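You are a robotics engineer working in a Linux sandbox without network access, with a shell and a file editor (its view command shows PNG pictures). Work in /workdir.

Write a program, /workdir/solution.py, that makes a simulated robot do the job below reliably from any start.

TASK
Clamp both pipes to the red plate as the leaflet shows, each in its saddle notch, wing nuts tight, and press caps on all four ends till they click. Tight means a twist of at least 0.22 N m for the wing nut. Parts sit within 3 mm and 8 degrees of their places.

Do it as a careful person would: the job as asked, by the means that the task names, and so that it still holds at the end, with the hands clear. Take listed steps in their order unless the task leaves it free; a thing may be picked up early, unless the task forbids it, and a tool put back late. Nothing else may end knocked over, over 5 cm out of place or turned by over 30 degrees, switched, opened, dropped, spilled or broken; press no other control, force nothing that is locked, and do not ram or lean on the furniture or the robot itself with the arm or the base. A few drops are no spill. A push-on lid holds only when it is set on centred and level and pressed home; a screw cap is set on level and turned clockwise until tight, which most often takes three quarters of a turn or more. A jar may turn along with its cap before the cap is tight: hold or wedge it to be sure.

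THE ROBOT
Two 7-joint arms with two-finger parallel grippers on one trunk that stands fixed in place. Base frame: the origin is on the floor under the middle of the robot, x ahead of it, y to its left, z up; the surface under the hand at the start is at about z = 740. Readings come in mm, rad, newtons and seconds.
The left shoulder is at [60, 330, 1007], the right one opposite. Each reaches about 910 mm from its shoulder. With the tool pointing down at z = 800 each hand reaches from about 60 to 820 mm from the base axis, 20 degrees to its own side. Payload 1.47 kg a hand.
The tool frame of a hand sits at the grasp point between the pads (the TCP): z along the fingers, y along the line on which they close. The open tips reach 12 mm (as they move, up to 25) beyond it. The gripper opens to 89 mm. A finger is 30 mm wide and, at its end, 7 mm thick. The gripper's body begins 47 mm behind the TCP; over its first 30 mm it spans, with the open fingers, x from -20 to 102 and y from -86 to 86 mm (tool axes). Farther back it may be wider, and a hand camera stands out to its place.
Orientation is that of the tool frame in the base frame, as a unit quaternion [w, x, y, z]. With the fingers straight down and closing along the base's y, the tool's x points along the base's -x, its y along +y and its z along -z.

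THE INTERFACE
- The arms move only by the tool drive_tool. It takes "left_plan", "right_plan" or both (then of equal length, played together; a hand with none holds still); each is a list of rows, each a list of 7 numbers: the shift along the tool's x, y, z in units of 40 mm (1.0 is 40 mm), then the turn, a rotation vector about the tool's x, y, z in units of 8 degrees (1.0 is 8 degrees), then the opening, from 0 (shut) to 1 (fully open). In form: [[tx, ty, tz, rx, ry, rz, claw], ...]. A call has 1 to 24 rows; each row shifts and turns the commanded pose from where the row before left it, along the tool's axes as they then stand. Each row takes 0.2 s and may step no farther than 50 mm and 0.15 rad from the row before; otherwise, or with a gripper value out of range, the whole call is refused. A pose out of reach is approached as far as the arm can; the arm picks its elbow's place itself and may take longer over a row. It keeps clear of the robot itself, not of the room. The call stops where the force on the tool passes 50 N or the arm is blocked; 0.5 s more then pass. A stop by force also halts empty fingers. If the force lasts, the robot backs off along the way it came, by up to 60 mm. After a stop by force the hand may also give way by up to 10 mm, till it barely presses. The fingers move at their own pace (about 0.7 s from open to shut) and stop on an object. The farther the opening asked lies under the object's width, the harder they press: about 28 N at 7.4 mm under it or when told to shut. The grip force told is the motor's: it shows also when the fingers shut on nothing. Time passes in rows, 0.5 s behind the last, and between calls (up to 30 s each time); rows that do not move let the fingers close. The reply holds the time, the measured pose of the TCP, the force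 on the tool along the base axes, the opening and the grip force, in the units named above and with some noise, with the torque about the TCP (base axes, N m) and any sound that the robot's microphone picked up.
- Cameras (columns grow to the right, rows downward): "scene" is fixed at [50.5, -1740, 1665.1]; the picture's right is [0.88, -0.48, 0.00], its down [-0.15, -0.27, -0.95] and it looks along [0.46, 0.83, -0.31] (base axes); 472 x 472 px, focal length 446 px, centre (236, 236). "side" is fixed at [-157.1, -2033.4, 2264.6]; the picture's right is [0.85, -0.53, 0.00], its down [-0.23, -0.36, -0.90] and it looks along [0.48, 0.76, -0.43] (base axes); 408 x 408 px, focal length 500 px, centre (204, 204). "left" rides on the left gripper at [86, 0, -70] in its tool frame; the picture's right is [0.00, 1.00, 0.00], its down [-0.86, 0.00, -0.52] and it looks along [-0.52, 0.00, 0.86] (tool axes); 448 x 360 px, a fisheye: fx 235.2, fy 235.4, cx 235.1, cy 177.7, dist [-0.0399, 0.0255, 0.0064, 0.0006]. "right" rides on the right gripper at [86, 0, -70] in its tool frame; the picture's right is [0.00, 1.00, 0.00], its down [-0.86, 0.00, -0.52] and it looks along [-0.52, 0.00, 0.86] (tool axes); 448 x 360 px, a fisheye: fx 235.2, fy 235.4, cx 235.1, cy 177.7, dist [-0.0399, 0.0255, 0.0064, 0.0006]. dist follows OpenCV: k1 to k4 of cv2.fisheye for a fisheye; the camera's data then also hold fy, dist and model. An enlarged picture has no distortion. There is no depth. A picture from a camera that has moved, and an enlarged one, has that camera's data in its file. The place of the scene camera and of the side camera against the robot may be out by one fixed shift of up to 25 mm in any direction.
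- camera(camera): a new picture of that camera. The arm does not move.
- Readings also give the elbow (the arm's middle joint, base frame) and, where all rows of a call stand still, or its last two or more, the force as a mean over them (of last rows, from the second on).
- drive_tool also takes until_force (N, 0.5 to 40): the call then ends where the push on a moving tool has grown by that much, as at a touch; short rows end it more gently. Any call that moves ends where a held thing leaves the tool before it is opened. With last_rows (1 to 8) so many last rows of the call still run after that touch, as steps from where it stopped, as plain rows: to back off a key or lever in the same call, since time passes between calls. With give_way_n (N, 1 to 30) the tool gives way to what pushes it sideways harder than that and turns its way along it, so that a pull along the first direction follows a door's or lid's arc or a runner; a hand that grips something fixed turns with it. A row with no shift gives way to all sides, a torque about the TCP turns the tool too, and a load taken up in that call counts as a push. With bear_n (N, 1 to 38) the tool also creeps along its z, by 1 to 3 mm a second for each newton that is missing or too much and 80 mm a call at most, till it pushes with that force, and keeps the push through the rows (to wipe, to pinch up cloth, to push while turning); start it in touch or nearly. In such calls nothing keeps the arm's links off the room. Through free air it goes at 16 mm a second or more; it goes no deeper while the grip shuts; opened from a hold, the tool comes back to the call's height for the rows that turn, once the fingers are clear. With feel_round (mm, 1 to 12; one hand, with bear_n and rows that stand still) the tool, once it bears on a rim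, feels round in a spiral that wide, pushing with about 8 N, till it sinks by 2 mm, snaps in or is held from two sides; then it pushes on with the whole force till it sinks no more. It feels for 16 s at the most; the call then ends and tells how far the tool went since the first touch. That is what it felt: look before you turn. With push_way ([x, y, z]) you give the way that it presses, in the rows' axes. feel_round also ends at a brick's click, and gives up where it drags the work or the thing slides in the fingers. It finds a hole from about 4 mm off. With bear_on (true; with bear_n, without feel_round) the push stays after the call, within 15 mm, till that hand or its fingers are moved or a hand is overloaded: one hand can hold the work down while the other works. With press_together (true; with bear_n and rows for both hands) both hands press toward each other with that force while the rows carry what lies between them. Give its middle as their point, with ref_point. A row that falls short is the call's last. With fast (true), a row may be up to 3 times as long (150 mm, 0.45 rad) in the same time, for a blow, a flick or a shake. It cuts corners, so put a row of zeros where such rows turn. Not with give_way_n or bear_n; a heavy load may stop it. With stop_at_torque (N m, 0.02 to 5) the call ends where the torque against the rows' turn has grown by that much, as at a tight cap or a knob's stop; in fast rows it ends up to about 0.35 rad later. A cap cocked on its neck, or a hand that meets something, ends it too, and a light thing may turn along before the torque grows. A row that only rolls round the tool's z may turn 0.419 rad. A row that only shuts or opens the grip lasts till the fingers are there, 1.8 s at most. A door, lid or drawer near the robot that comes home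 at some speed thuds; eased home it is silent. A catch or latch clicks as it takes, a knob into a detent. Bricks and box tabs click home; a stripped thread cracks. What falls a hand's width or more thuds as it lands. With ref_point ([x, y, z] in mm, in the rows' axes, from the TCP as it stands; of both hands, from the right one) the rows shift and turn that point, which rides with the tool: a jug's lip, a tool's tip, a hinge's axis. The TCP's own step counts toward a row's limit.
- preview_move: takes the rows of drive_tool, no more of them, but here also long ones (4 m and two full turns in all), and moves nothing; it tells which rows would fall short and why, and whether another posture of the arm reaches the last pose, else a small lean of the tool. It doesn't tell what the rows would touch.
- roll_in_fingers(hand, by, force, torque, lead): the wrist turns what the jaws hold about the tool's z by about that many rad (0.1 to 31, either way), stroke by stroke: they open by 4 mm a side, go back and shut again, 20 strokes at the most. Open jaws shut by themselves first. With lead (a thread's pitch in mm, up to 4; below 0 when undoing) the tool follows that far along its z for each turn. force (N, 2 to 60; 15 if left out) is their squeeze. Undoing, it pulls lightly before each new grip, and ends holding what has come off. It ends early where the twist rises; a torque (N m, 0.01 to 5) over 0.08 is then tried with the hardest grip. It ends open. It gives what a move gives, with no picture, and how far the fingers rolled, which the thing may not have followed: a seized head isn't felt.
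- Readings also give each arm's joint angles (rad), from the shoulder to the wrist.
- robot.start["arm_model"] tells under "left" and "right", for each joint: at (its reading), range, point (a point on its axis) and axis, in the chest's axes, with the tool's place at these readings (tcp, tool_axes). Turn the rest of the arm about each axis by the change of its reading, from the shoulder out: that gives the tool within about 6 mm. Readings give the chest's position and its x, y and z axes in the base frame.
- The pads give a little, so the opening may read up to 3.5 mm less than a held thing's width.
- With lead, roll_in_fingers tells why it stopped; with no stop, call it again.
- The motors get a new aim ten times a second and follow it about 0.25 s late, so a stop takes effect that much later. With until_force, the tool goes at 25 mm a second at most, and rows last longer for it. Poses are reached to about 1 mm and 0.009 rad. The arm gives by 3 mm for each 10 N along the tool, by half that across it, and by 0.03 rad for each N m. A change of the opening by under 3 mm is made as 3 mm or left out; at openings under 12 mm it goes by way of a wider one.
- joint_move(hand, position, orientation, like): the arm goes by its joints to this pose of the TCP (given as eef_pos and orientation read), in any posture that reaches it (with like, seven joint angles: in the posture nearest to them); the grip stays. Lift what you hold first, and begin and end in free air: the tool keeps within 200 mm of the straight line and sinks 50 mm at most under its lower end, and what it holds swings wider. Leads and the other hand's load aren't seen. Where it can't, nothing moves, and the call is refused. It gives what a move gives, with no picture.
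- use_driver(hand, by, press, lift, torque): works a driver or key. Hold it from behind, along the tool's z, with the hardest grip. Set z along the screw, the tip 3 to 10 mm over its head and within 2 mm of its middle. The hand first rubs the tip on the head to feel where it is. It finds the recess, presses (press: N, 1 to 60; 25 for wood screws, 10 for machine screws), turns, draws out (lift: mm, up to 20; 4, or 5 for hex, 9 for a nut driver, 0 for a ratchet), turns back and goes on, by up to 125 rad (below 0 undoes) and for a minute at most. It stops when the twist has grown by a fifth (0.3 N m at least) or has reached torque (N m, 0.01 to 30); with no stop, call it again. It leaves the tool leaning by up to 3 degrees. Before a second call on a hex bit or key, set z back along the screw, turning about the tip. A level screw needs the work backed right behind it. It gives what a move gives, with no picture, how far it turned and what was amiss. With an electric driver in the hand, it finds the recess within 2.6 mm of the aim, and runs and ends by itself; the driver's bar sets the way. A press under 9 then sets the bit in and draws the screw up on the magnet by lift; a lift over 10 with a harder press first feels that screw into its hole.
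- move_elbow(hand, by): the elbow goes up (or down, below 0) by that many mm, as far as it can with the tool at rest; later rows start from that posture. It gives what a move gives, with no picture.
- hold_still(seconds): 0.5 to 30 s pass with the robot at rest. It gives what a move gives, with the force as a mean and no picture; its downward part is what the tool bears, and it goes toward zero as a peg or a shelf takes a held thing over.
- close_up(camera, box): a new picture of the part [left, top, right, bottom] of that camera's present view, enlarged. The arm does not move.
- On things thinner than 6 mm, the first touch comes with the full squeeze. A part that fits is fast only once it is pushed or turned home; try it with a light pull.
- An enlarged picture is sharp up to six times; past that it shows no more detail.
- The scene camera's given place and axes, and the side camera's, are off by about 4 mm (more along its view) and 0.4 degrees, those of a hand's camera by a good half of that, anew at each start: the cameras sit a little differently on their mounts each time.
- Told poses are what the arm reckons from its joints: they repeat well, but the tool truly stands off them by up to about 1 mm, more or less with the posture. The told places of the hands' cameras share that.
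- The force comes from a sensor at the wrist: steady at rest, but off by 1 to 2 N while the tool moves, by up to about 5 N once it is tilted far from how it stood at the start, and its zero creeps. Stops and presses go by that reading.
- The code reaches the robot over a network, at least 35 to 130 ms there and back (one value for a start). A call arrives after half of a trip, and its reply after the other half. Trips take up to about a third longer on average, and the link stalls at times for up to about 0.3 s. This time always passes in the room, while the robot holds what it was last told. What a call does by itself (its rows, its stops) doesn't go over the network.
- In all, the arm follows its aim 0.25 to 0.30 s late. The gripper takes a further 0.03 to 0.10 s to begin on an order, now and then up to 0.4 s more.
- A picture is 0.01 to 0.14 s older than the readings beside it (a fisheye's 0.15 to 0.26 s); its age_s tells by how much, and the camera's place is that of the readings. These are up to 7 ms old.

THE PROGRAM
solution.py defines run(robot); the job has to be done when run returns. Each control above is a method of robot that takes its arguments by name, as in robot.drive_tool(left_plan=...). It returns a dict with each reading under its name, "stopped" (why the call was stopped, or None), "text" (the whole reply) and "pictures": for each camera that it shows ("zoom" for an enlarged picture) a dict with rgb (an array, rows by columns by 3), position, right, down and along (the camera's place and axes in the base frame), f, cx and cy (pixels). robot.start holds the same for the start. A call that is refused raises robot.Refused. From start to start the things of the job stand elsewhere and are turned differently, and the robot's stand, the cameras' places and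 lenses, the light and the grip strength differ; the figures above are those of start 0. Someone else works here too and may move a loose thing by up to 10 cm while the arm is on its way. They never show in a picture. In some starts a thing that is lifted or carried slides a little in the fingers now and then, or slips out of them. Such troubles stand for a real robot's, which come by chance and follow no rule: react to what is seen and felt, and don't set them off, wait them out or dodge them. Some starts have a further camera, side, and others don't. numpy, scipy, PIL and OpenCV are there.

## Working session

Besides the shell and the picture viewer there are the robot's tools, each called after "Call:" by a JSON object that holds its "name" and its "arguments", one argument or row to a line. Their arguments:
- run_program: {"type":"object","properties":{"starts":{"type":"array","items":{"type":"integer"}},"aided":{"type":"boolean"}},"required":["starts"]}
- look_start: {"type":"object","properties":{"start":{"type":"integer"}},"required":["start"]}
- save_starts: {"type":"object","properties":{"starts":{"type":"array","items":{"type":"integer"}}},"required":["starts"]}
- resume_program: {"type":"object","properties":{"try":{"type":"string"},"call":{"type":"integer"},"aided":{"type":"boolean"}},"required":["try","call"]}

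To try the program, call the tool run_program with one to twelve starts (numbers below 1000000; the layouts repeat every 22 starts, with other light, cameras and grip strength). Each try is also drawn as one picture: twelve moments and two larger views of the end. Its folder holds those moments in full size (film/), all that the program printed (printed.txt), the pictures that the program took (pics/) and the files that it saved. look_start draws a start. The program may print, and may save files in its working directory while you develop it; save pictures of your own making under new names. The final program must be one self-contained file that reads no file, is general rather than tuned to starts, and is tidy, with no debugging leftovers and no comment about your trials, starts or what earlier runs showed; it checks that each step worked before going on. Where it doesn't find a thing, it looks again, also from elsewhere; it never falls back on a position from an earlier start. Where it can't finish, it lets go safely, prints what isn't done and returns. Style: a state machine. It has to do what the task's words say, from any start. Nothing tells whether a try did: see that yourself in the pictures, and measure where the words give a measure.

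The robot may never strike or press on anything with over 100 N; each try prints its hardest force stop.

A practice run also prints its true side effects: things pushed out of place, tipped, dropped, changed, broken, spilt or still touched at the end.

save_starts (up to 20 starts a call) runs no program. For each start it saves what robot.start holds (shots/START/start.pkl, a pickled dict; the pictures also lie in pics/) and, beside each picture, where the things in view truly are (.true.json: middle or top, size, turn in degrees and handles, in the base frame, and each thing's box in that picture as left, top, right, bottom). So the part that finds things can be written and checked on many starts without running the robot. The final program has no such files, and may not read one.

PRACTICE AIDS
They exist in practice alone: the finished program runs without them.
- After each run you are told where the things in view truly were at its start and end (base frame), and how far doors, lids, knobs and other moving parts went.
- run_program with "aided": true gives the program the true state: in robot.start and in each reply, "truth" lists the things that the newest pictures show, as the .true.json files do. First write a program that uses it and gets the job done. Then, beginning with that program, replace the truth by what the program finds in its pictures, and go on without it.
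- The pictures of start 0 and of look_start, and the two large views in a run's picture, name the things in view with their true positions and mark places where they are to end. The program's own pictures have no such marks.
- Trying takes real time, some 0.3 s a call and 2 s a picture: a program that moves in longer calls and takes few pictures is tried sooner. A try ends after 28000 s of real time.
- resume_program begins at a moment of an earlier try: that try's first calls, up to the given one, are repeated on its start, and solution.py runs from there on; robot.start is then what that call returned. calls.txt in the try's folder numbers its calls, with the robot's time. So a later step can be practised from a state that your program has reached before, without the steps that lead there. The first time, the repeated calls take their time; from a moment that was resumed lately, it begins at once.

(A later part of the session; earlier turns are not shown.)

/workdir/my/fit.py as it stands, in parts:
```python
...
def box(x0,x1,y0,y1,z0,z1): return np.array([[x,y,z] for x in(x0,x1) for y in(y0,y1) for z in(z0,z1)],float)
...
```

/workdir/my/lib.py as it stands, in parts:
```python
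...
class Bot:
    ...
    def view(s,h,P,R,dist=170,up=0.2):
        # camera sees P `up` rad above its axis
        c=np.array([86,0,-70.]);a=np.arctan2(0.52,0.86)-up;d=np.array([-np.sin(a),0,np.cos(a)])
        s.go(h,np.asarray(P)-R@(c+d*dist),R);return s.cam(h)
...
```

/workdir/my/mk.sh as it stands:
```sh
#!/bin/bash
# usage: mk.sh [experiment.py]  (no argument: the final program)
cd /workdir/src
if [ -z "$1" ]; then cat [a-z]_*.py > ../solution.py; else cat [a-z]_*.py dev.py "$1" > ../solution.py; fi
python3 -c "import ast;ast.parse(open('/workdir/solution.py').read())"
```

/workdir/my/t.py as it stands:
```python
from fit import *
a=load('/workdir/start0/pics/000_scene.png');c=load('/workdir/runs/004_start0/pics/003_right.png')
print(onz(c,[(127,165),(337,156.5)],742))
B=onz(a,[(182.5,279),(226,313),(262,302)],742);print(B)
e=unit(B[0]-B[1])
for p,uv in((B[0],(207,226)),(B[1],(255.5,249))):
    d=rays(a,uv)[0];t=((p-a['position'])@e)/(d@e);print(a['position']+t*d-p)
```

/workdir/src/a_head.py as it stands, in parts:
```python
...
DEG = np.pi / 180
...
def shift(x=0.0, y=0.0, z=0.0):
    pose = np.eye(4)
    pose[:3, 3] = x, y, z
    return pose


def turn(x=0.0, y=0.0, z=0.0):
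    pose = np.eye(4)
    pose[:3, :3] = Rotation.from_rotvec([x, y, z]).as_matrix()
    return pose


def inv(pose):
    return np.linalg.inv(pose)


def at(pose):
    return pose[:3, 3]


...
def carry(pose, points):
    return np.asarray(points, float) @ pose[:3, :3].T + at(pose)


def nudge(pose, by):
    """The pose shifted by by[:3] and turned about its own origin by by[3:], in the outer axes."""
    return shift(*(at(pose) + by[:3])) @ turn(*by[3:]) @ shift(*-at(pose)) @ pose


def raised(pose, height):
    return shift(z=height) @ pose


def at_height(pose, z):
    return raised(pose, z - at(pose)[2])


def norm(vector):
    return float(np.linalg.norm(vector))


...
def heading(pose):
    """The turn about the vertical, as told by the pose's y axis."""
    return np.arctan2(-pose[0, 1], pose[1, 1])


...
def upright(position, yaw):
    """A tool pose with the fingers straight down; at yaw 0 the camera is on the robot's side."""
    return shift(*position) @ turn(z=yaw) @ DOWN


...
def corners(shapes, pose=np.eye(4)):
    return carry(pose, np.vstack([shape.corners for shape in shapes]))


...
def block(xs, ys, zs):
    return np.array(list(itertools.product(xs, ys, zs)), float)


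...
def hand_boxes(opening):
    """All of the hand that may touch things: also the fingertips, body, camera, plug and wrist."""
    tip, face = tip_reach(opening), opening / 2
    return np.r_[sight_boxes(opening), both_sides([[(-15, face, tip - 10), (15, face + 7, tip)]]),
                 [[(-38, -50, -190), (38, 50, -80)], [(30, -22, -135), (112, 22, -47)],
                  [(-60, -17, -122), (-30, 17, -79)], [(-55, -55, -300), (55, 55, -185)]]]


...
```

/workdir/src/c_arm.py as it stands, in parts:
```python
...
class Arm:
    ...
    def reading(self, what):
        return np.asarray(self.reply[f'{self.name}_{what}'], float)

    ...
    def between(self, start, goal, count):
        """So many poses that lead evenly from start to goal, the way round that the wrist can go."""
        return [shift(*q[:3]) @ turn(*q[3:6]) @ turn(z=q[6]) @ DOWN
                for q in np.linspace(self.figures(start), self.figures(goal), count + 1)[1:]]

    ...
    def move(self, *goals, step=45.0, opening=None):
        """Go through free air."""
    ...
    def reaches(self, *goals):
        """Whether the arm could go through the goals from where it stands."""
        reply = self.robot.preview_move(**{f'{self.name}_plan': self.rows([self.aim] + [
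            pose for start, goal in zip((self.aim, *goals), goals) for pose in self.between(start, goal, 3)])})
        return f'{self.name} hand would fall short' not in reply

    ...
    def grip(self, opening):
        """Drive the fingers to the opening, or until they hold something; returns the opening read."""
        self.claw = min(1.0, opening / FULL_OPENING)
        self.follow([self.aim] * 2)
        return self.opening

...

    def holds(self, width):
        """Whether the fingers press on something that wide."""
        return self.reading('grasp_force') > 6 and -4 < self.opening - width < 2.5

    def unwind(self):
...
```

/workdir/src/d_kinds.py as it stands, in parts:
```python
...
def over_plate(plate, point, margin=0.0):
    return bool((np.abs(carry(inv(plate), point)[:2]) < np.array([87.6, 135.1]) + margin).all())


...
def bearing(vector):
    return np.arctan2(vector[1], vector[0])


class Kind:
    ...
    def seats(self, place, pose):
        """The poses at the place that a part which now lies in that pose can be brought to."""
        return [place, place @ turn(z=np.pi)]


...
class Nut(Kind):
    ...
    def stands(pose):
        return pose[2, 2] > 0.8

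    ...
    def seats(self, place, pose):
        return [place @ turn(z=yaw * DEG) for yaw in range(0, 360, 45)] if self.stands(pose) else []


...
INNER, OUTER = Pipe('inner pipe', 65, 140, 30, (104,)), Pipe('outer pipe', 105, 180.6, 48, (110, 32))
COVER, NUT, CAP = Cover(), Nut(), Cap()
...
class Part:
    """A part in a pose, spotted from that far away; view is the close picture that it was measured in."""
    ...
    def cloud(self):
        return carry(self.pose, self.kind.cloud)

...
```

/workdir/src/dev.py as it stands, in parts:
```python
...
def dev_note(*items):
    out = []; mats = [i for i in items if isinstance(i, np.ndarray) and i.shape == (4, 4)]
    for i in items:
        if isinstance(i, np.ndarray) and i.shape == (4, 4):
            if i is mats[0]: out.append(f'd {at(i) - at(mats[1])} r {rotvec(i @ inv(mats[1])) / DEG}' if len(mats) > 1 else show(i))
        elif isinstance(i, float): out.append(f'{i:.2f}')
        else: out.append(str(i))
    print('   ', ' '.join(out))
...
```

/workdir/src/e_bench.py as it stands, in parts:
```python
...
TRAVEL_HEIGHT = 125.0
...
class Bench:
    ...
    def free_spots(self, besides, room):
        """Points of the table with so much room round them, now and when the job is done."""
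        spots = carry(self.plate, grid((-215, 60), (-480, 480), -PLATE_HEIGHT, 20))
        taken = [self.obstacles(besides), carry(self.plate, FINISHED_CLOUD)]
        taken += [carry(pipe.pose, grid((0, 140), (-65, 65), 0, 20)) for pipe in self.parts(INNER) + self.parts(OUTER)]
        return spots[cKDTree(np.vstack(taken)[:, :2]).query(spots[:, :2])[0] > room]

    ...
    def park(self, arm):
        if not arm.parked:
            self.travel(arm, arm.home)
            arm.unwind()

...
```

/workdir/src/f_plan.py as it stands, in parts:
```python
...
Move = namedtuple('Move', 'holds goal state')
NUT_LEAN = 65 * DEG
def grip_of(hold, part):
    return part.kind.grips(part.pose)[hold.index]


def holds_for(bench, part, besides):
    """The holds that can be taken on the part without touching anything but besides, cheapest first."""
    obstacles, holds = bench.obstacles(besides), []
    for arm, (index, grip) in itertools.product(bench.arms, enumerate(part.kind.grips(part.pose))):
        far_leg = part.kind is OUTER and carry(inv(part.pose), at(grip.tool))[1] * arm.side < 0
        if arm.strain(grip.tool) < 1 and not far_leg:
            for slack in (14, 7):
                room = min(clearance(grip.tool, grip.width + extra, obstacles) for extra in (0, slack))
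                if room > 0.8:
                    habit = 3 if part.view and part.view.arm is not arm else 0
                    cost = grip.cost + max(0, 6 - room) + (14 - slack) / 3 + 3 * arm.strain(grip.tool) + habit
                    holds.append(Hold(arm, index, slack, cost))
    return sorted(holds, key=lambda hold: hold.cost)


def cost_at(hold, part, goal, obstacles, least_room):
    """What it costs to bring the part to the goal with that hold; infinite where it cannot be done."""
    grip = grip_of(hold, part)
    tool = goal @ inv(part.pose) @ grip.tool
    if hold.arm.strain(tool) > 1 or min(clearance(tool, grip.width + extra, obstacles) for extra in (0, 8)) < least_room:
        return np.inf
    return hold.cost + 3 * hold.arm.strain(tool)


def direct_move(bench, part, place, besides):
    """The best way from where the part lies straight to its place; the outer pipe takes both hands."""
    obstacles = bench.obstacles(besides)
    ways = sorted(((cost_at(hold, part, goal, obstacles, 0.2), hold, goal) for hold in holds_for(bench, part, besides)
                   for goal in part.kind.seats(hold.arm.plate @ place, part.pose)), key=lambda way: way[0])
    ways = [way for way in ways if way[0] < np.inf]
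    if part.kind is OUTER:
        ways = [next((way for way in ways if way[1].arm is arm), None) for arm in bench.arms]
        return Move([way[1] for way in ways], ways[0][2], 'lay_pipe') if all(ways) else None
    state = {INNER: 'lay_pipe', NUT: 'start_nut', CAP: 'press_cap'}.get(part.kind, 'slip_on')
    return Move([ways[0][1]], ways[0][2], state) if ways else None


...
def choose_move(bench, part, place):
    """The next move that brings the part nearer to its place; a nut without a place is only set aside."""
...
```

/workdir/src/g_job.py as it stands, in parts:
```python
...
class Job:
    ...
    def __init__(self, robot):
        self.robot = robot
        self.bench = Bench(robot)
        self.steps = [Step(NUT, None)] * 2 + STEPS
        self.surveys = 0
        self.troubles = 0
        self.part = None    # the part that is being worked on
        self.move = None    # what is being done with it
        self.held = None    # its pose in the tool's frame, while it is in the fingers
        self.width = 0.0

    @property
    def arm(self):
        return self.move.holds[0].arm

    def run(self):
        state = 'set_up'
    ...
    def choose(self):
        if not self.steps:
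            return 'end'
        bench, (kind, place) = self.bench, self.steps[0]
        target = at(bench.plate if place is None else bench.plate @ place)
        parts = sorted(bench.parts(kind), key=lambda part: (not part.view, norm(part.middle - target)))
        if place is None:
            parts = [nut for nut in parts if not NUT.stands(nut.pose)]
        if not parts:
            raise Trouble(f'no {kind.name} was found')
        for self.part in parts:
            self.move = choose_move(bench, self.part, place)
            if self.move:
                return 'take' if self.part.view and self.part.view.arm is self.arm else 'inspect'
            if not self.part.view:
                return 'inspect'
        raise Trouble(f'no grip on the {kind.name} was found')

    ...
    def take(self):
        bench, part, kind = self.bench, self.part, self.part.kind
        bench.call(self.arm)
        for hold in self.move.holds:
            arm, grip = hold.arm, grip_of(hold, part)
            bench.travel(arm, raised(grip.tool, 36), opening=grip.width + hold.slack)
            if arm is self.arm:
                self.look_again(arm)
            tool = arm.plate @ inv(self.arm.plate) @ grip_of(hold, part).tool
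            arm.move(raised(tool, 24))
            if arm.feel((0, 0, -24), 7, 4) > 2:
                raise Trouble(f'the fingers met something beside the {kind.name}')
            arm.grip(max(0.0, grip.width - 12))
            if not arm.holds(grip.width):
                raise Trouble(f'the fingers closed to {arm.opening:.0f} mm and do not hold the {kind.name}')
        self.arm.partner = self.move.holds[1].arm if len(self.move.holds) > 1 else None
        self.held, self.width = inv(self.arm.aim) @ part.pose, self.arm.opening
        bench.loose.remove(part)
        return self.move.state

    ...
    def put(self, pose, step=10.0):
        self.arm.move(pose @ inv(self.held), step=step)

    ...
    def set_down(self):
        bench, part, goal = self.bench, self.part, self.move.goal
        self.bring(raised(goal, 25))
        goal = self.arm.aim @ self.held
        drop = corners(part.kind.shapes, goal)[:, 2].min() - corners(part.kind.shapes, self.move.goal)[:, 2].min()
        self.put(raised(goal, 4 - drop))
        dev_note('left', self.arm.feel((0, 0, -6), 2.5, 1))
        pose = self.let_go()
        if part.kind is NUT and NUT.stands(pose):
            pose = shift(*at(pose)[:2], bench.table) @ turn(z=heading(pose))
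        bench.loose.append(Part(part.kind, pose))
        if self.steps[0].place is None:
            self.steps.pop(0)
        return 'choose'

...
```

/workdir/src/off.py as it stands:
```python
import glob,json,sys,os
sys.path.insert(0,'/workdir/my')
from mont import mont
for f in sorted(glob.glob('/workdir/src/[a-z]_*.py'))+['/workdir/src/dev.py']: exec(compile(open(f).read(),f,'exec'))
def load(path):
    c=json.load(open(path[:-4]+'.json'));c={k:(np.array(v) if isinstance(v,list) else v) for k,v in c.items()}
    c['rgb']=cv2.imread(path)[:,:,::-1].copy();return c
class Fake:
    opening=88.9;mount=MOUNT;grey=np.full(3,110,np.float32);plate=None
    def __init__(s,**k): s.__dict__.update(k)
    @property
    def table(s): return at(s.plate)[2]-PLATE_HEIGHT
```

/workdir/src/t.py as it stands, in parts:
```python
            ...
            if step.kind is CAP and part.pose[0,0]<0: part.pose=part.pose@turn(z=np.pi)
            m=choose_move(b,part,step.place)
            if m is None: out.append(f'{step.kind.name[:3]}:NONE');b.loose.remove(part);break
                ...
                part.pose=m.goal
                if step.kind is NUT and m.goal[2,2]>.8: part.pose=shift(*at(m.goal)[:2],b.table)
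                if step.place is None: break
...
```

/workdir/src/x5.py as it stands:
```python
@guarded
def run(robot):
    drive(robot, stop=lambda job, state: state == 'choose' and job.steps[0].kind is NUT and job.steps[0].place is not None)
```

```bash
cd /workdir/src; python3 - <<'E'
import re
p='f_plan.py'; s=open(p).read()
i=s.index('def direct_move(')
s=s[:i]+'''def direct_moves(bench, part, place, besides):
    """The ways from where the part lies straight to its place, best first; the outer pipe takes both hands."""
    obstacles = bench.obstacles(besides)
    ways = sorted(((cost_at(hold, part, goal, obstacles, 0.2), hold, goal) for hold in holds_for(bench, part, besides)
                   for goal in part.kind.seats(hold.arm.plate @ place, part.pose)), key=lambda way: way[0])
    state = {INNER: 'lay_pipe', OUTER: 'lay_pipe', NUT: 'start_nut', CAP: 'press_cap'}.get(part.kind, 'slip_on')
    moves = [Move([hold], goal, state) for cost, hold, goal in ways if cost < np.inf]
    if part.kind is OUTER:
        lefts, rights = ([move for move in moves if move.holds[0].arm is arm][:2] for arm in bench.arms)
        return [Move(left.holds + right.holds, left.goal, state) for left in lefts for right in rights]
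    return moves


def landing(part, hold, spot, tool):
    """The pose in which the part touches the table at the spot, with the tool turned as given."""
    pose = tool @ inv(grip_of(hold, part).tool) @ part.pose
    points = corners(part.kind.shapes, pose)
    return shift(*(spot - (*points.mean(axis=0)[:2], points[:, 2].min()))) @ pose


def stand_up_moves(bench, nut):
    """Ways to tip a lying nut onto its foot at a free spot, with the hand leaning far over to one side."""
    obstacles, spots = bench.obstacles(nut), bench.free_spots(nut, 45)
    holds = [hold for hold in holds_for(bench, nut, nut) if grip_of(hold, nut).tool[:3, 0] @ nut.pose[:3, 2] > 0.99]
    for hold in [hold for arm in bench.arms for hold in holds if hold is next((h for h in holds if h.arm is arm), None)]:
        arm = hold.arm
        near = [spot for spot in spots if 380 < norm(spot[:2] - arm.shoulder) < 640]
        for spot in sorted(near, key=lambda spot: abs(norm(spot[:2] - arm.shoulder) - 500))[:80]:
            for swing in np.array([45, -45, 70, -70]) * DEG:
                tool = turn(z=bearing(spot[:2] - arm.shoulder) + swing) @ turn(y=-NUT_LEAN) @ upright((0, 0, 0), np.pi)
                goal = landing(nut, hold, spot, tool)
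                if (cost_at(hold, nut, goal, obstacles, 12) < np.inf
                        and lowest(tool_at(hold, nut, goal), 38.6) > bench.table + 1):
                    yield Move([hold], goal, 'set_down')


def lowest(tool, opening):
    return min(carry(tool, block(*box.T))[:, 2].min() for box in hand_boxes(opening))


def relay_moves(bench, part, place):
    """Ways to a free spot; from there the part can go straight to the place, if one is given."""
    obstacles = bench.obstacles(part)
    spots = sorted(bench.free_spots(part, 50), key=lambda spot: norm(spot[:2] - (400, 0)))[:60:2]
    if place is not None and not any(over_plate(bench.plate, other.middle) for other in bench.loose):
        spots.insert(0, carry(bench.plate, (-45, 0, 0)))
    for hold, spot, yaw in itertools.product(holds_for(bench, part, part)[:3], spots, (np.pi, np.pi / 2, -np.pi / 2)):
        tool = grip_of(hold, part).tool
        goal = landing(part, hold, spot, turn(z=yaw - heading(tool)) @ tool)
        if cost_at(hold, part, goal, obstacles, 2) < np.inf and (
                place is None or direct_moves(bench, Part(part.kind, goal), place, part)):
            yield Move([hold], goal, 'set_down')


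def slide_moves(bench, pipe, place):
    """Ways to slide a pipe over the table to where it can be taken to its place."""
    obstacles = bench.obstacles(pipe)
    tree = cKDTree(obstacles)
    room = min(8, tree.query(pipe.cloud)[0].min() - 1)
    ways = np.array([(x, y, 0, 0, 0, -share * heading(pipe.pose))
                     for x in range(-90, 61, 15) for y in range(-120, 121, 15) for share in (0, 1)])
    for hold in holds_for(bench, pipe, pipe)[:2]:
        for way in sorted(ways, key=lambda way: norm(way * (1.5, 1, 0, 0, 0, 100))):
            goal, beyond = nudge(pipe.pose, way), nudge(pipe.pose, way * (1 + 12 / max(norm(way), 1)))
            if (all(tree.query(carry(nudge(pipe.pose, way * share), pipe.kind.cloud[::3]))[0].min() > room
                    for share in np.linspace(0.2, 1.2, 6)) and cost_at(hold, pipe, beyond, obstacles, 3) < np.inf
                    and all(direct_moves(bench, Part(pipe.kind, pose), place, pipe) for pose in (goal, beyond))):
                yield Move([hold], beyond, 'slide')


def possible_moves(bench, part, place):
    """The moves that bring the part nearer to its place, best first; a nut without a place is only set aside."""
    if part.kind is NUT and not NUT.stands(part.pose):
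        yield from itertools.islice(stand_up_moves(bench, part), 8)
        place = None
    elif place is not None:
        yield from direct_moves(bench, part, place, part)[:6]
    yield from itertools.islice((slide_moves if part.kind in (INNER, OUTER) else relay_moves)(bench, part, place), 4)


def within_joint_limits(bench, part, move):
    """Whether the arm gets through the move from the posture that it is in."""
    hold = move.holds[0]
    start, end = tool_at(hold, part, part.pose), tool_at(hold, part, move.goal)
    above = [at_height(pose, bench.table + TRAVEL_HEIGHT) for pose in (start, end)]
    return hold.arm.reaches(above[0], start, above[0], above[1], end)
'''
s=s.replace('''def holds_for(''','''def tool_at(hold, part, goal):
    """The tool's pose when the held part is at the goal."""
    return goal @ inv(part.pose) @ grip_of(hold, part).tool


def holds_for(''',1)
s=s.replace('''    grip = grip_of(hold, part)
    tool = goal @ inv(part.pose) @ grip.tool
''','''    grip, tool = grip_of(hold, part), tool_at(hold, part, goal)
''')
s=s.replace('''    for hold in [hold for arm in bench.arms for hold in holds if hold is next((h for h in holds if h.arm is arm), None)]:
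''','''    for hold in holds[:1] + [hold for hold in holds if hold.arm is not holds[0].arm][:1]:
''')
open(p,'w').write(s)

p='c_arm.py'; s=open(p).read()
s=s.replace('''for pose in self.between(start, goal, 3)])})
''','''for pose in self.between(start, goal, 4)])})
        dev_note('preview', reply) if 'fall short' in str(reply) else None
''')
open(p,'w').write(s)

p='g_job.py'; s=open(p).read()
s=s.replace('''            self.move = choose_move(bench, self.part, place)
            if self.move:
                return 'take' if self.part.view and self.part.view.arm is self.arm else 'inspect'
            if not self.part.view:
                return 'inspect'
''','''            self.move = None
            for self.move in possible_moves(bench, self.part, place):
                if not self.part.view or self.part.view.arm is not self.arm:
                    return 'inspect'
                if within_joint_limits(bench, self.part, self.move):
                    return 'take'
            if not self.part.view:
                return 'inspect'
''')
s=s.replace('''            if not arm.holds(grip.width):
''','''            if not arm.holds(grip.width, 8 if kind is NUT and not NUT.stands(part.pose) else 0):
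''')
s=s.replace('''            pose = shift(*at(pose)[:2], bench.table) @ turn(z=heading(pose))
''','''            pose = shift(*at(pose)[:2], bench.table) @ turn(z=heading(pose))
            bench.park(self.arm)
''')
open(p,'w').write(s)
p='c_arm.py'; s=open(p).read()
s=s.replace('''    def holds(self, width):
        """Whether the fingers press on something that wide."""
        return self.reading('grasp_force') > 6 and -4 < self.opening - width < 2.5
''','''    def holds(self, width, doubt=0.0):
        """Whether the fingers press on something that wide."""
        return self.reading('grasp_force') > 6 and -4 - doubt < self.opening - width < 2.5 + doubt
''')
open(p,'w').write(s)
s=open('t.py').read().replace("m=choose_move(b,part,step.place)","m=next(possible_moves(b,part,step.place),None)")
open('t.py','w').write(s)
E
grep -n "preview" -r x*.py ../runs/*/printed.txt | head; (python3 t.py 0 2 3 4 6 & python3 t.py 7 8 10 17 19; wait)
```

```text
7 [1, 1, 2, 2, 2, 4, 2] 11s win:L6c0>se[547, 433] win:R6c1>se[547, -434] low:L3c0 low:L3c0 inn:R3c1 out:L0c0R9c4 upp:L0c0 upp:R3c2 cov:NONE cov:R4c5 win:L1c0 win:R1c0 cap:R1c1 cap:R1c1 cap:R1c4 cap:R1c1
8 [1, 1, 2, 2, 2, 4, 2] 9s win:L4c7>se[364, -13] win:L0c3>se[364, -108] low:L11c1 low:L3c1 inn:R0c0 out:L0c0R9c4 upp:L11c1 upp:L0c0 cov:R4c1 cov:R4c1 win:L6c0>se[557, 349] win:R6c0>se[558, -337] win:L1c0 win:R1c0 cap:R1c3 cap:R1c3 cap:R1c2 cap:R1c1
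10 [1, 1, 2, 2, 2, 4, 2] 9s win:R6c1>se[547, -435] win:L6c0>se[389, -39] low:L0c0 low:L0c0 inn:R3c1 out:L0c0>sl[531, 241] out:L0c0R9c4 upp:L13c3 upp:R0c2 cov:L0c4 cov:R4c1 win:L1c0 win:R1c0 cap:R1c3 cap:R1c2 cap:R1c3 cap:R1c2
17 [1, 1, 2, 2, 2, 4, 2] 9s win:R41c9>se[400, 25] win:R49c11>se[398, -63] low:L3c0 low:L3c0>se[452, 67] low:R3c0 inn:R0c0 out:L3c1R9c3 upp:R15c10 upp:R3c2 cov:R4c0 cov:R0c1 win:R6c1>se[531, -497] win:L6c0>se[546, 222] win:L1c0 win:R1c0 cap:R1c2 cap:R1c3 cap:R1c4 cap:R1c1
0 [1, 1, 2, 2, 2, 4, 2] 11s win:R1c7>se[392, -37] win:L6c0>se[547, 464] low:L3c0 low:L0c0 inn:R3c0 out:L3c1R10c11 upp:L11c1 upp:L3c0 cov:L0c1 cov:L0c2 win:R6c0>se[547, -228] win:R1c0 win:L1c0 cap:R1c6 cap:R1c4 cap:R1c2 cap:R1c0
2 [1, 1, 2, 2, 2, 4, 2] 10s win:L6c0>se[358, -70] win:L3c3>se[362, -141] low:L3c0 low:L0c0 inn:R3c1 out:L0c0R9c2 upp:L0c0 upp:R3c0 cov:NONE cov:R4c1 win:L1c0 win:L6c0>se[556, 357] win:L1c0 cap:R1c5 cap:R1c7 cap:R1c1 cap:R1c2
3 [1, 1, 2, 2, 2, 4, 2] 10s win:L6c0>se[534, 483] win:L6c1>se[357, -67] low:L3c0 low:L3c0 inn:R4c2 out:L0c0R10c5 upp:L0c0 upp:L0c0 cov:L0c3 cov:L0c4 win:L1c0 win:L1c0 cap:R1c2 cap:R1c2 cap:R1c2 cap:R1c2
4 [1, 1, 2, 2, 2, 4, 2] 9s win:R3c3>se[442, 7] win:L6c0>se[458, 76] low:L3c0 low:L3c0>se[442, -80] low:R3c0 inn:R4c2 out:L3c1R10c5 upp:L0c0 upp:R3c2 cov:R4c1 cov:R4c1 win:L1c0 win:L6c0>se[557, 349] win:L1c0>se[612, -50] win:NONE cap:R1c1 cap:R1c2 cap:R1c2 cap:R1c1
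6 [1, 1, 2, 2, 2, 4, 2] 9s win:L0c3>se[451, 68](6s) win:L6c0>se[388, -42] low:L0c0 low:L3c0>se[392, -119] low:R6c1 inn:R3c0 out:L3c1R9c2 upp:R3c0 upp:R3c1 cov:R0c1 cov:R0c1 win:R1c0 win:R6c0>se[529, -507] win:R1c0 cap:R1c2 cap:R1c2 cap:R1c2 cap:R1c1Traceback (most recent call last):
  File "/workdir/src/t.py", line 11, in <module>
    part=min(cands or b.parts(step.kind),key=lambda p:norm(p.middle-(at(b.plate@step.place) if step.place is not None else at(b.plate))))
ValueError: min() iterable argument is empty
```

```bash
cd /workdir/src; python3 - <<'E'
p='g_job.py'; s=open(p).read()
s=s.replace('''        drop = corners(part.kind.shapes, goal)[:, 2].min() - corners(part.kind.shapes, self.move.goal)[:, 2].min()
        self.put(raised(goal, 4 - drop))
''','''        level = corners(part.kind.shapes, self.move.goal)[:, 2].min()
        self.put(raised(goal, level + 4 - corners(part.kind.shapes, goal)[:, 2].min()))
''')
s=s.replace("pose = shift(*at(pose)[:2], bench.table) @ turn(z=heading(pose))","pose = shift(*at(pose)[:2], level) @ turn(z=heading(pose))")
open(p,'w').write(s)
s=open('t.py').read().replace("part.pose=shift(*at(m.goal)[:2],b.table)","part.pose=shift(*at(m.goal)[:2],corners(NUT.shapes,m.goal)[:,2].min())")
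open('t.py','w').write(s)
E
bash ../my/mk.sh x5.py
```

```text
(no output)
```

Call:
{"name": "run_program", "arguments": {
  "starts": [0,1,3]
}}

```text
start 0: the program ran to its end; ended at 456 s after 262 calls; force stops 0; side effects: none; picture: runs/016_start0/film.png
truly, at the start (base frame, mm): 
truly, at the end (base frame, mm): 
[0 t0] set_up 
[41 t14] survey 
[66 t15] take wing nut [498.  73. 749.] [('r', 1, 14, 7.4)] > set_down [392. -37. 749.]
[72 t18] set_down 
    held wing nut d [ 1.69 -0.81  2.06] r [-0.03  0.97  0.02] 0.62
    left 0.00
[87 t20] take wing nut [425.  44. 750.] [('l', 6, 14, 0.0)] > set_down [547. 464. 745.]
[92 t23] set_down 
    held wing nut d [-1.12  0.06  1.34] r [ 0.17  2.32 -0.22] 1.00
    left 0.00
[107 t25] take lower saddle [450. 391. 741.] [('l', 3, 14, 0.0)] > slip_on [560.  86. 770.]
[112 t28] slip_on 
    held lower saddle d [-0.02  0.02  0.63] r [-0.01  2.18  0.05] 0.87
    enter 0.00 [ 1.5 -0.2 -0.7]
    seat -3.00 [-1.3  0.1  9. ]
    check lower saddle d [ 0.22 -0.58  0.06] r [0.   0.   0.05] 0.83
[127 t31] take lower saddle [451. 486. 741.] [('l', 0, 14, 0.0)] > slip_on [560. -84. 770.]
[132 t34] slip_on 
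    held lower saddle d [ 0.19 -0.04 -0.33] r [ 0.08  2.07 -0.13] 1.00
    enter 0.00 [ 0.2 -0.1 -0.4]
    seat -3.00 [-2.   2.   7.2]
    check lower saddle d [ 0.12 -0.29 -0.  ] r [-0.    0.    0.07] 0.84
[150 t37] take inner pipe [ 600. -271.  751.] [('r', 3, 14, 0.2)] > lay_pipe [489.   1. 784.]
[155 t40] lay_pipe 
    held inner pipe d [-0.  0.  0.] r [ 0.  0. -0.] 0.00
    seat 5.07 [ 0.   0.2 -1.6] [-0.04  0.01  0.  ]
    check inner pipe d [ 3.13  3.5  -2.21] r [-0.  -0.  -1.9] 0.70
check: the inner pipe is not in its place
[165 t42] recover 
[166 t42] survey 
choose: no inner pipe was found
[185 t42] recover 
[186 t42] survey 
choose: no inner pipe was found
[204 t42] recover 
[205 t42] survey 
choose: no inner pipe was found
[223 t42] recover 
[224 t42] survey 
choose: no inner pipe was found
[242 t42] recover 
[243 t42] survey 
choose: no inner pipe was found
STOP 262 end steps left 12

start 1: the program ran to its end; ended at 463 s after 274 calls; force stops 0; side effects: none; picture: runs/016_start1/film.png
truly, at the start (base frame, mm): 
truly, at the end (base frame, mm): 
[0 t0] set_up 
[41 t14] survey 
[64 t15] take wing nut [450. -28. 749.] [('l', 6, 14, 1.5)] > set_down [396. -40. 745.]
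[70 t18] set_down 
    held wing nut d [-0.94  0.02  1.95] r [ 0.2   2.33 -0.23] 0.99
    left 0.00
[86 t20] take wing nut [ 334. -122.  750.] [('l', 6, 14, 0.0)] > set_down [338. -78. 745.]
[91 t23] set_down 
    held wing nut d [-1.2   0.05  1.99] r [ 0.19  2.43 -0.24] 1.00
    left 0.00
[104 t25] take lower saddle [362. 311. 742.] [('l', 0, 14, 0.8)] > slip_on [509.  35. 770.]
[109 t28] slip_on 
    held lower saddle d [ 0.41 -0.09 -0.02] r [ 0.05  2.34 -0.02] 0.96
    enter 0.00 [-0.5 -0.3 -0.3]
    seat 1.13 [-0.7  0.4  0.5]
    check lower saddle d [ 0.45 -0.7  -0.28] r [-0.    0.   -0.02] 0.99
[124 t31] take lower saddle [374. 482. 741.] [('l', 0, 14, 0.0)] > slip_on [ 509. -135.  770.]
[129 t34] slip_on 
    held lower saddle d [-0.12 -0.01  0.46] r [ 0.15  1.95 -0.14] 1.00
    enter 0.00 [-0.4 -0.1 -0.3]
    seat -3.00 [-1.9  2.2  4.9]
    check lower saddle d [ 0.12 -0.83 -0.28] r [ 0.    0.   -0.17] 0.96
[147 t37] take inner pipe [ 651. -320.  750.] [('r', 4, 14, 2.7)] > lay_pipe [440. -49. 782.]
[152 t40] lay_pipe 
    held inner pipe d [0. 0. 0.] r [-0.  0.  0.] 0.00
    seat -4.00 [-0.5 -0.6  1.3] [-0.04 -0.09 -0.04]
    check inner pipe d [0. 0. 0.] r [ 0.  0. -0.] 0.00
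check: the inner pipe is not in its place
[162 t42] recover 
[163 t42] survey 
inspect: the inner pipe does not look like one from close by
[186 t43] recover 
[187 t43] survey 
choose: no inner pipe was found
[205 t43] recover 
[206 t43] survey 
[228 t44] take inner pipe [ 448. -168.  753.] [('r', 3, 14, 0.0)] > lay_pipe [440. -49. 782.]
take: the inner pipe has been moved
[230 t45] recover 
[231 t45] survey 
inspect: the inner pipe does not look like one from close by
[255 t46] recover 
[256 t46] survey 
choose: no inner pipe was found
STOP 274 end steps left 12

start 3: the program ran to its end; ended at 554 s after 334 calls; force stops 0; side effects: none; picture: runs/016_start3/film.png
truly, at the start (base frame, mm): 
truly, at the end (base frame, mm): 
[0 t0] set_up 
[41 t14] survey 
[64 t15] take wing nut [366. -91. 750.] [('l', 6, 14, 0.0)] > set_down [534. 482. 745.]
take: the wing nut has been moved
[67 t16] recover 
[68 t16] survey 
[99 t18] take wing nut [ 332. -153.  747.] [('r', 6, 14, 0.0)] > set_down [ 555. -378.  745.]
[104 t21] set_down 
    held wing nut d [ 0.08 -0.01 -3.55] r [  0.02 -28.06  -0.04] 0.97
    left 0.00
[116 t23] take wing nut [ 561. -385.  747.] [('r', 6, 14, 0.0)] > set_down [ 555. -378.  745.]
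[121 t26] set_down 
    held wing nut d [ 0.59 -0.06 -4.16] r [ -0.09 -28.04   0.17] 0.97
    left 0.00
[134 t28] take lower saddle [393.  94. 742.] [('l', 3, 14, 0.0)] > slip_on [509.  86. 770.]
[139 t31] slip_on 
    held lower saddle d [ 0.38 -0.03  0.32] r [ 0.05  2.01 -0.01] 1.00
    enter 0.00 [ 0.1  0.  -0.3]
    seat -3.00 [ 0.2 -1.1  5.6]
    check lower saddle d [-0.02 -0.28  0.09] r [0.   0.   0.02] 0.84
[155 t34] take lower saddle [417. 485. 741.] [('l', 3, 14, 0.0)] > slip_on [509. -84. 770.]
[161 t37] slip_on 
    held lower saddle d [ 0.78  0.06 -0.18] r [-0.01  1.83 -0.01] 0.99
    enter 0.00 [ 0.3  0.1 -0.3]
    seat 0.86 [0.2 0.2 0.8]
    check lower saddle d [ 0.38 -0.43 -0.25] r [0.   0.   0.16] 0.87
[181 t40] take inner pipe [ 627. -241.  750.] [('r', 4, 14, 1.9)] > lay_pipe [439.   1. 782.]
[186 t43] lay_pipe 
    held inner pipe d [0. 0. 0.] r [ 0.  0. -0.] 0.00
    seat -4.00 [ 0.3 -0.3  0.5] [-0.07 -0.02 -0.04]
    check inner pipe d [0. 0. 0.] r [ 0. -0.  0.] 0.00
check: the inner pipe is not in its place
[196 t45] recover 
[197 t45] survey 
[222 t46] take inner pipe [ 449. -118.  753.] [('r', 3, 14, 0.0)] > lay_pipe [439.   1. 782.]
take: the inner pipe has been moved
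[224 t47] recover 
[225 t47] survey 
[250 t48] take inner pipe [ 449. -118.  753.] [('r', 3, 14, 0.0)] > lay_pipe [439.   1. 782.]
take: the inner pipe has been moved
[252 t49] recover 
[253 t49] survey 
inspect: the inner pipe does not look like one from close by
[277 t50] recover 
[278 t50] survey 
[304 t51] take inner pipe [ 449. -118.  753.] [('r', 3, 14, 0.0)] > lay_pipe [439.   1. 782.]
take: the inner pipe has been moved
[306 t52] recover 
[307 t52] survey 
[332 t53] take inner pipe [ 449. -118.  753.] [('r', 3, 14, 0.0)] > lay_pipe [439.   1. 782.]
take: the inner pipe has been moved
STOP 334 end steps left 12
```

View /workdir/runs/016_start3/tiles02.png

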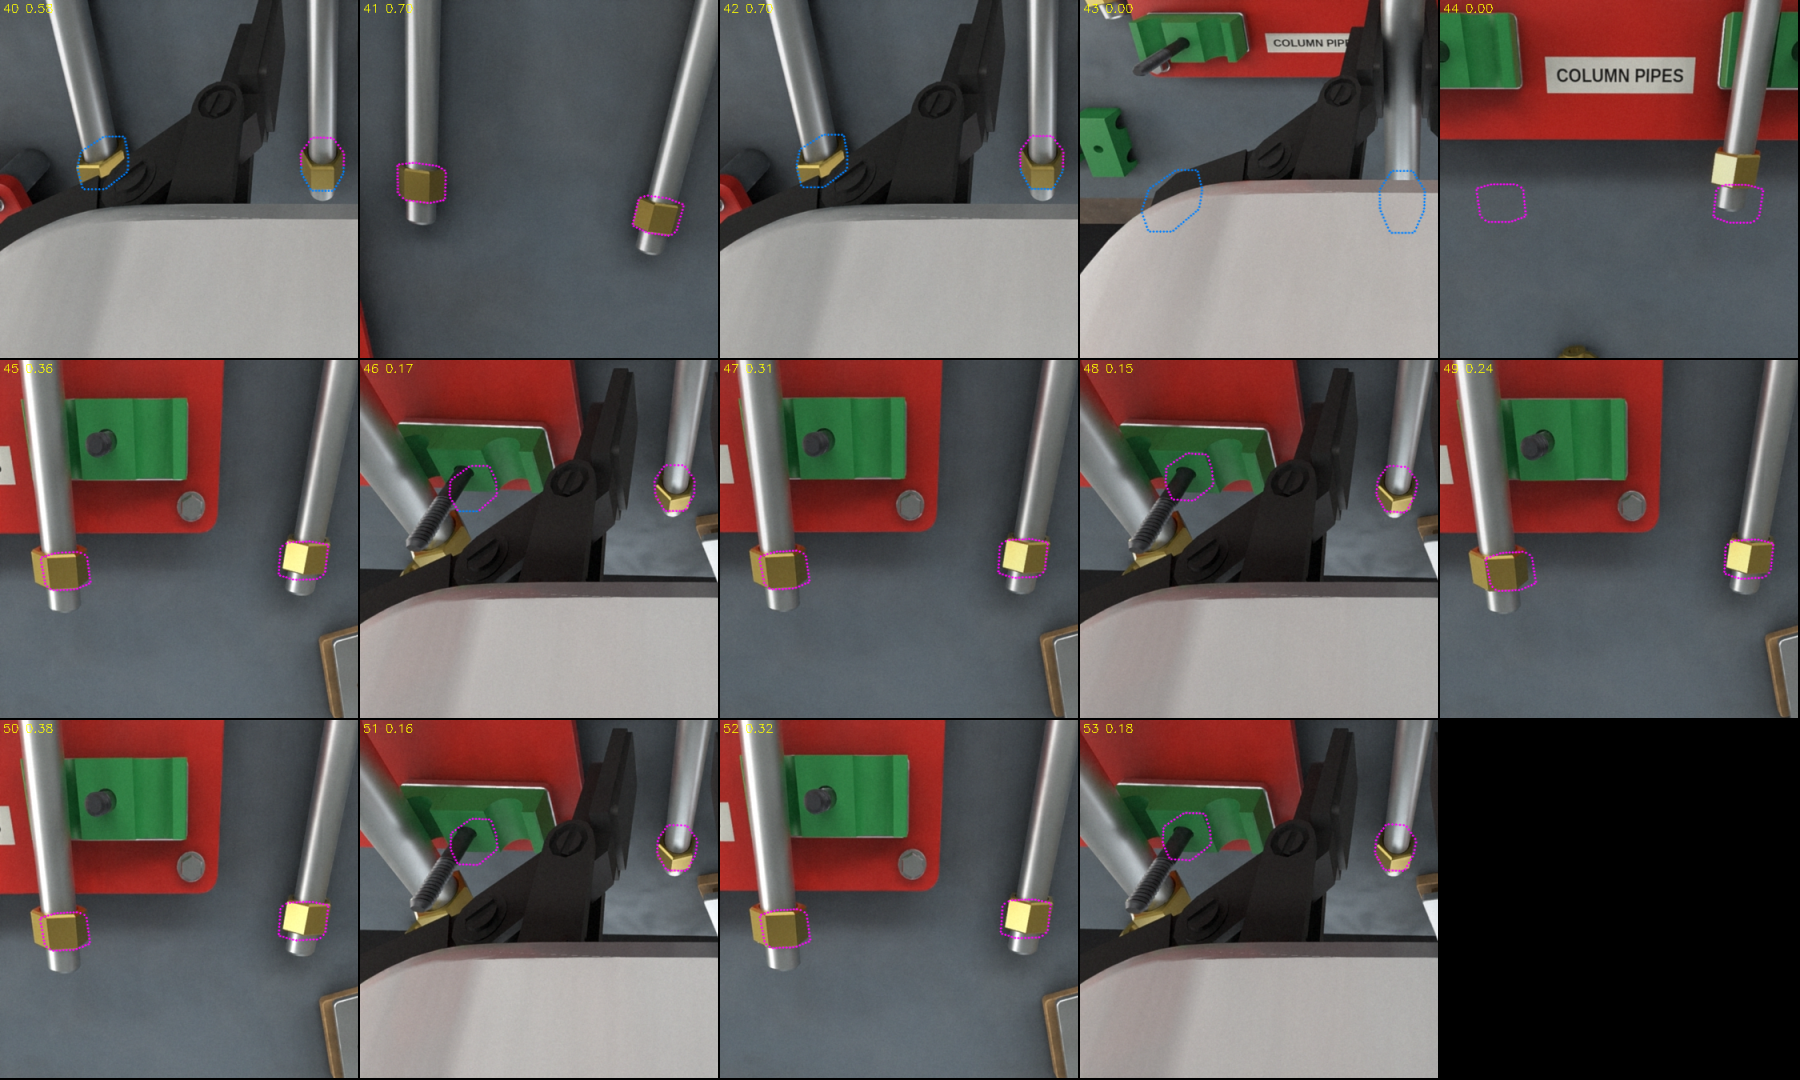

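View /workdir/runs/016_start3/tiles01.png

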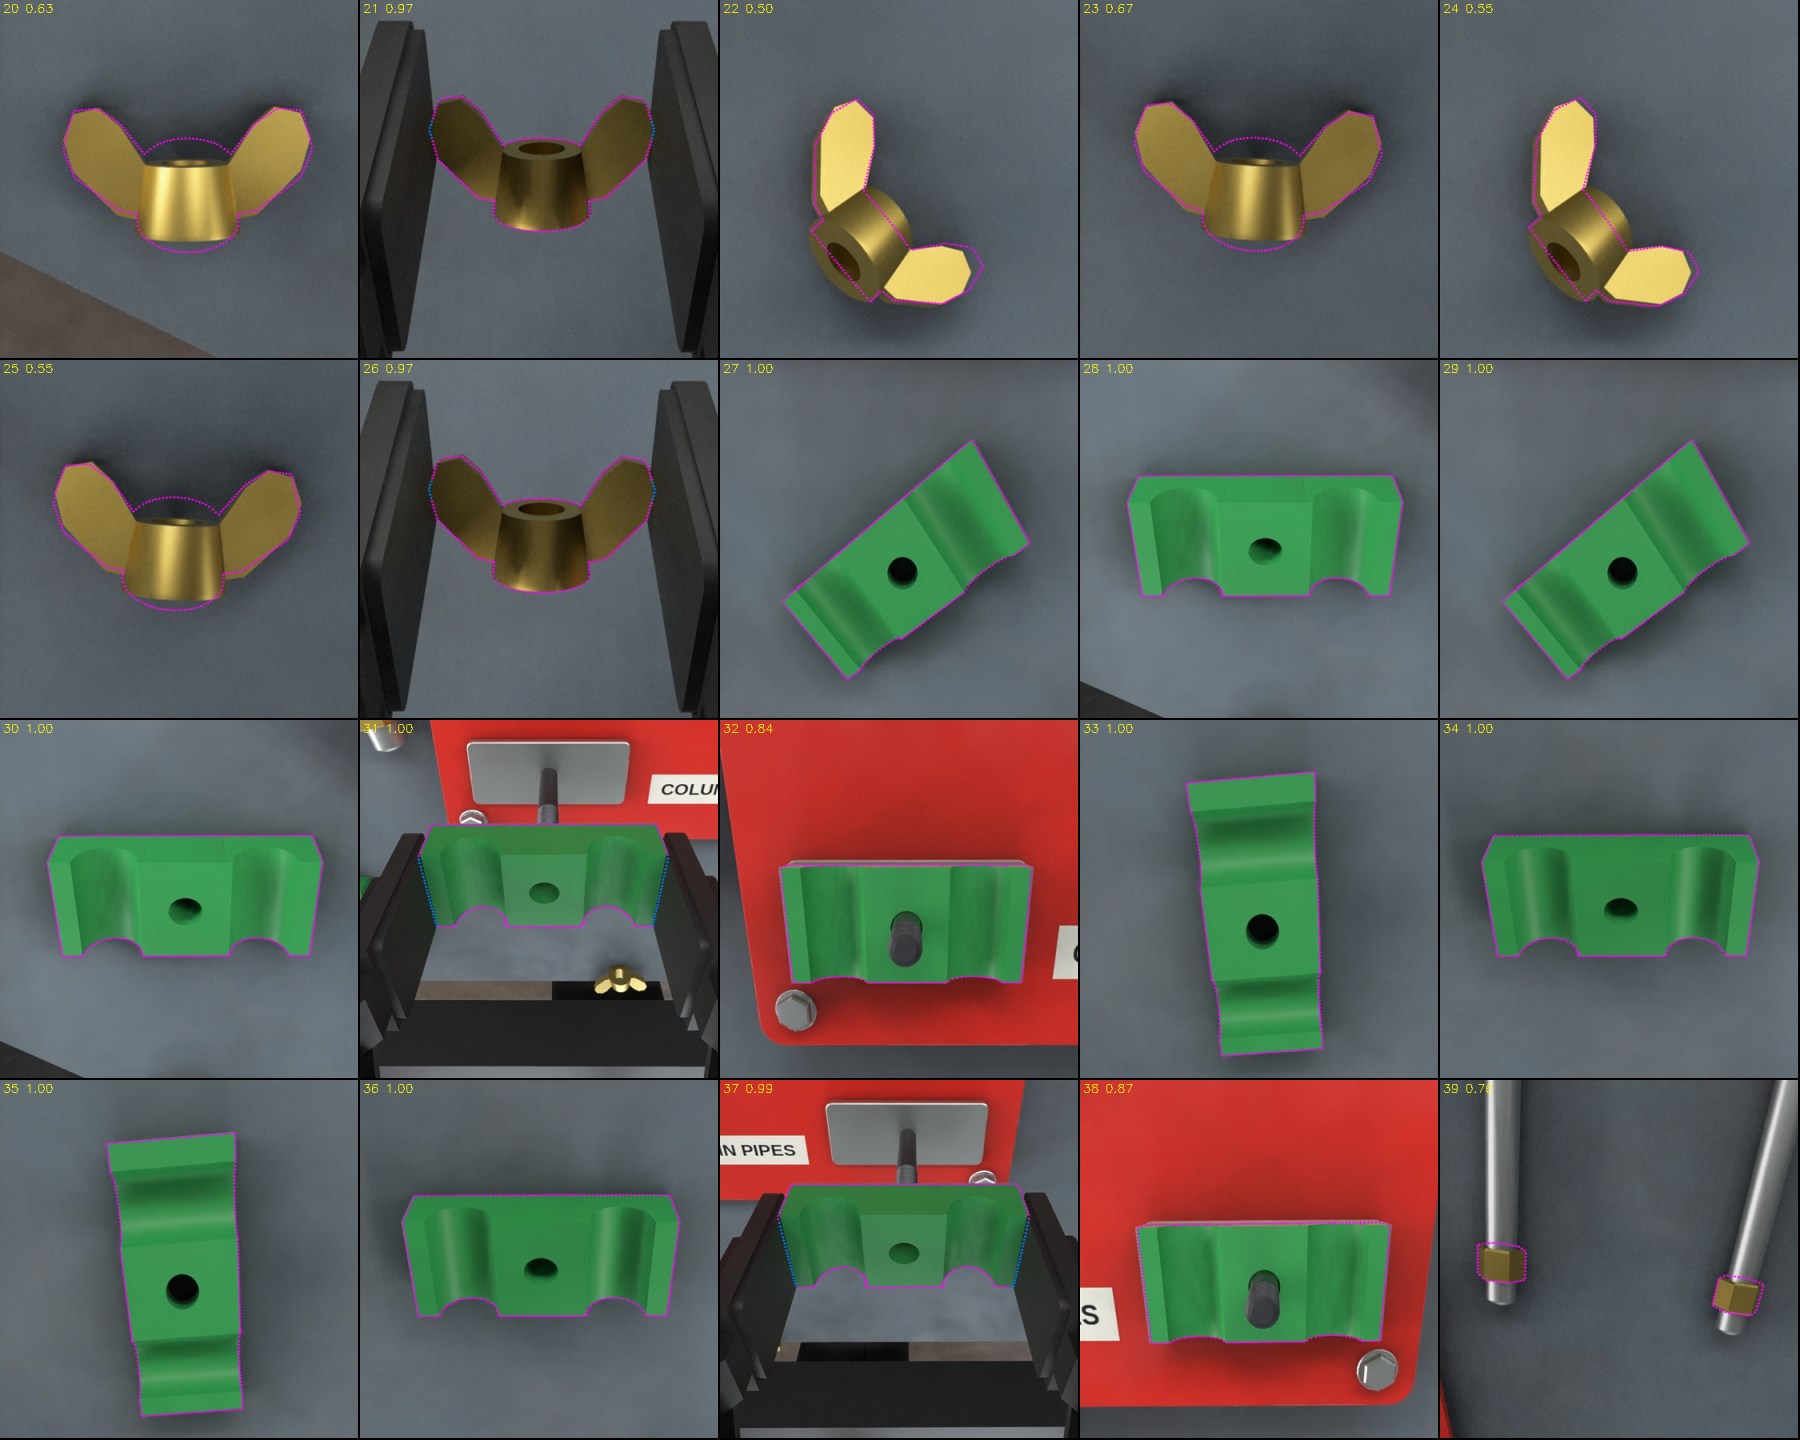

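```bash
cd /workdir; ls runs/016_start0/pics | sed -n 60,140p | tr '\n' ' '; cat my/mont.py; grep -n "" runs/016_start0/calls.txt | sed -n 148,168p | tr '\n' ';'
```

```text
087_zoom.png 095_zoom.json 095_zoom.png 106_left.json 106_left.png 107_zoom.json 107_zoom.png 110_zoom.json 110_zoom.png 119_zoom.json 119_zoom.png 129_left.json 129_left.png 130_zoom.json 130_zoom.png 133_zoom.json 133_zoom.png 140_zoom.json 140_zoom.png 148_left.json 148_left.png 149_zoom.json 149_zoom.png 152_left.json 152_left.png 153_zoom.json 153_zoom.png 156_zoom.json 156_zoom.png 164_zoom.json 164_zoom.png 172_left.json 172_left.png 173_zoom.json 173_zoom.png 177_right.json 177_right.png 178_zoom.json 178_zoom.png 181_zoom.json 181_zoom.png 188_zoom.json 188_zoom.png 195_right.json 195_right.png 196_zoom.json 196_zoom.png 199_right.json 199_right.png 201_right.json 201_right.png 204_right.json 204_right.png 206_right.json 206_right.png 210_left.json 210_left.png 212_left.json 212_left.png 215_left.json 215_left.png 218_left.json 218_left.png 221_left.json 221_left.png 223_left.json 223_left.png 226_left.json 226_left.png 228_left.json 228_left.png 232_right.json 232_right.png 234_right.json 234_right.png 237_right.json 237_right.png 239_right.json 239_right.png 242_right.json 242_right.png import sys,cv2,numpy as np
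def mont(files,cols,out,scale=1.0,labels=None):
    ims=[cv2.imread(f) if isinstance(f,str) else f for f in files]
    ims=[cv2.resize(i,None,fx=scale,fy=scale,interpolation=cv2.INTER_CUBIC if scale>1 else cv2.INTER_AREA) for i in ims]
    h=max(i.shape[0] for i in ims);w=max(i.shape[1] for i in ims)
    rows=(len(ims)+cols-1)//cols
    M=np.zeros((rows*h,cols*w,3),np.uint8)
    for k,i in enumerate(ims):
        r,c=divmod(k,cols);M[r*h:r*h+i.shape[0],c*w:c*w+i.shape[1]]=i
        if labels: cv2.putText(M,str(labels[k]),(c*w+4,r*h+16),0,0.55,(0,255,255),2)
    cv2.imwrite(out,M)
if __name__=='__main__':
    out=sys.argv[1];cols=int(sys.argv[2]);scale=float(sys.argv[3]);fs=sys.argv[4:]
    mont(fs,cols,out,scale,[f.split('/')[-1][:-4] if 'shots' not in f else f.split('/')[1]+f.split('_')[-1][:-4] for f in fs])
148:148 260.0 s camera;149:149 261.0 s close_up;150:150 261.2 s preview_move;151:151 264.0 s drive_tool;152:152 264.1 s close_up;153:153 265.3 s drive_tool;154:154 267.4 s drive_tool;155:155 268.6 s drive_tool;156:156 270.2 s drive_tool;157:157 274.2 s drive_tool;158:158 274.3 s close_up;159:159 276.1 s drive_tool;160:160 278.3 s drive_tool;161:161 279.3 s drive_tool;162:162 281.2 s drive_tool;163:163 283.4 s drive_tool;164:164 283.5 s camera;165:165 283.5 s close_up;166:166 284.4 s drive_tool;167:167 286.6 s drive_tool;168:168 286.7 s camera;
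```

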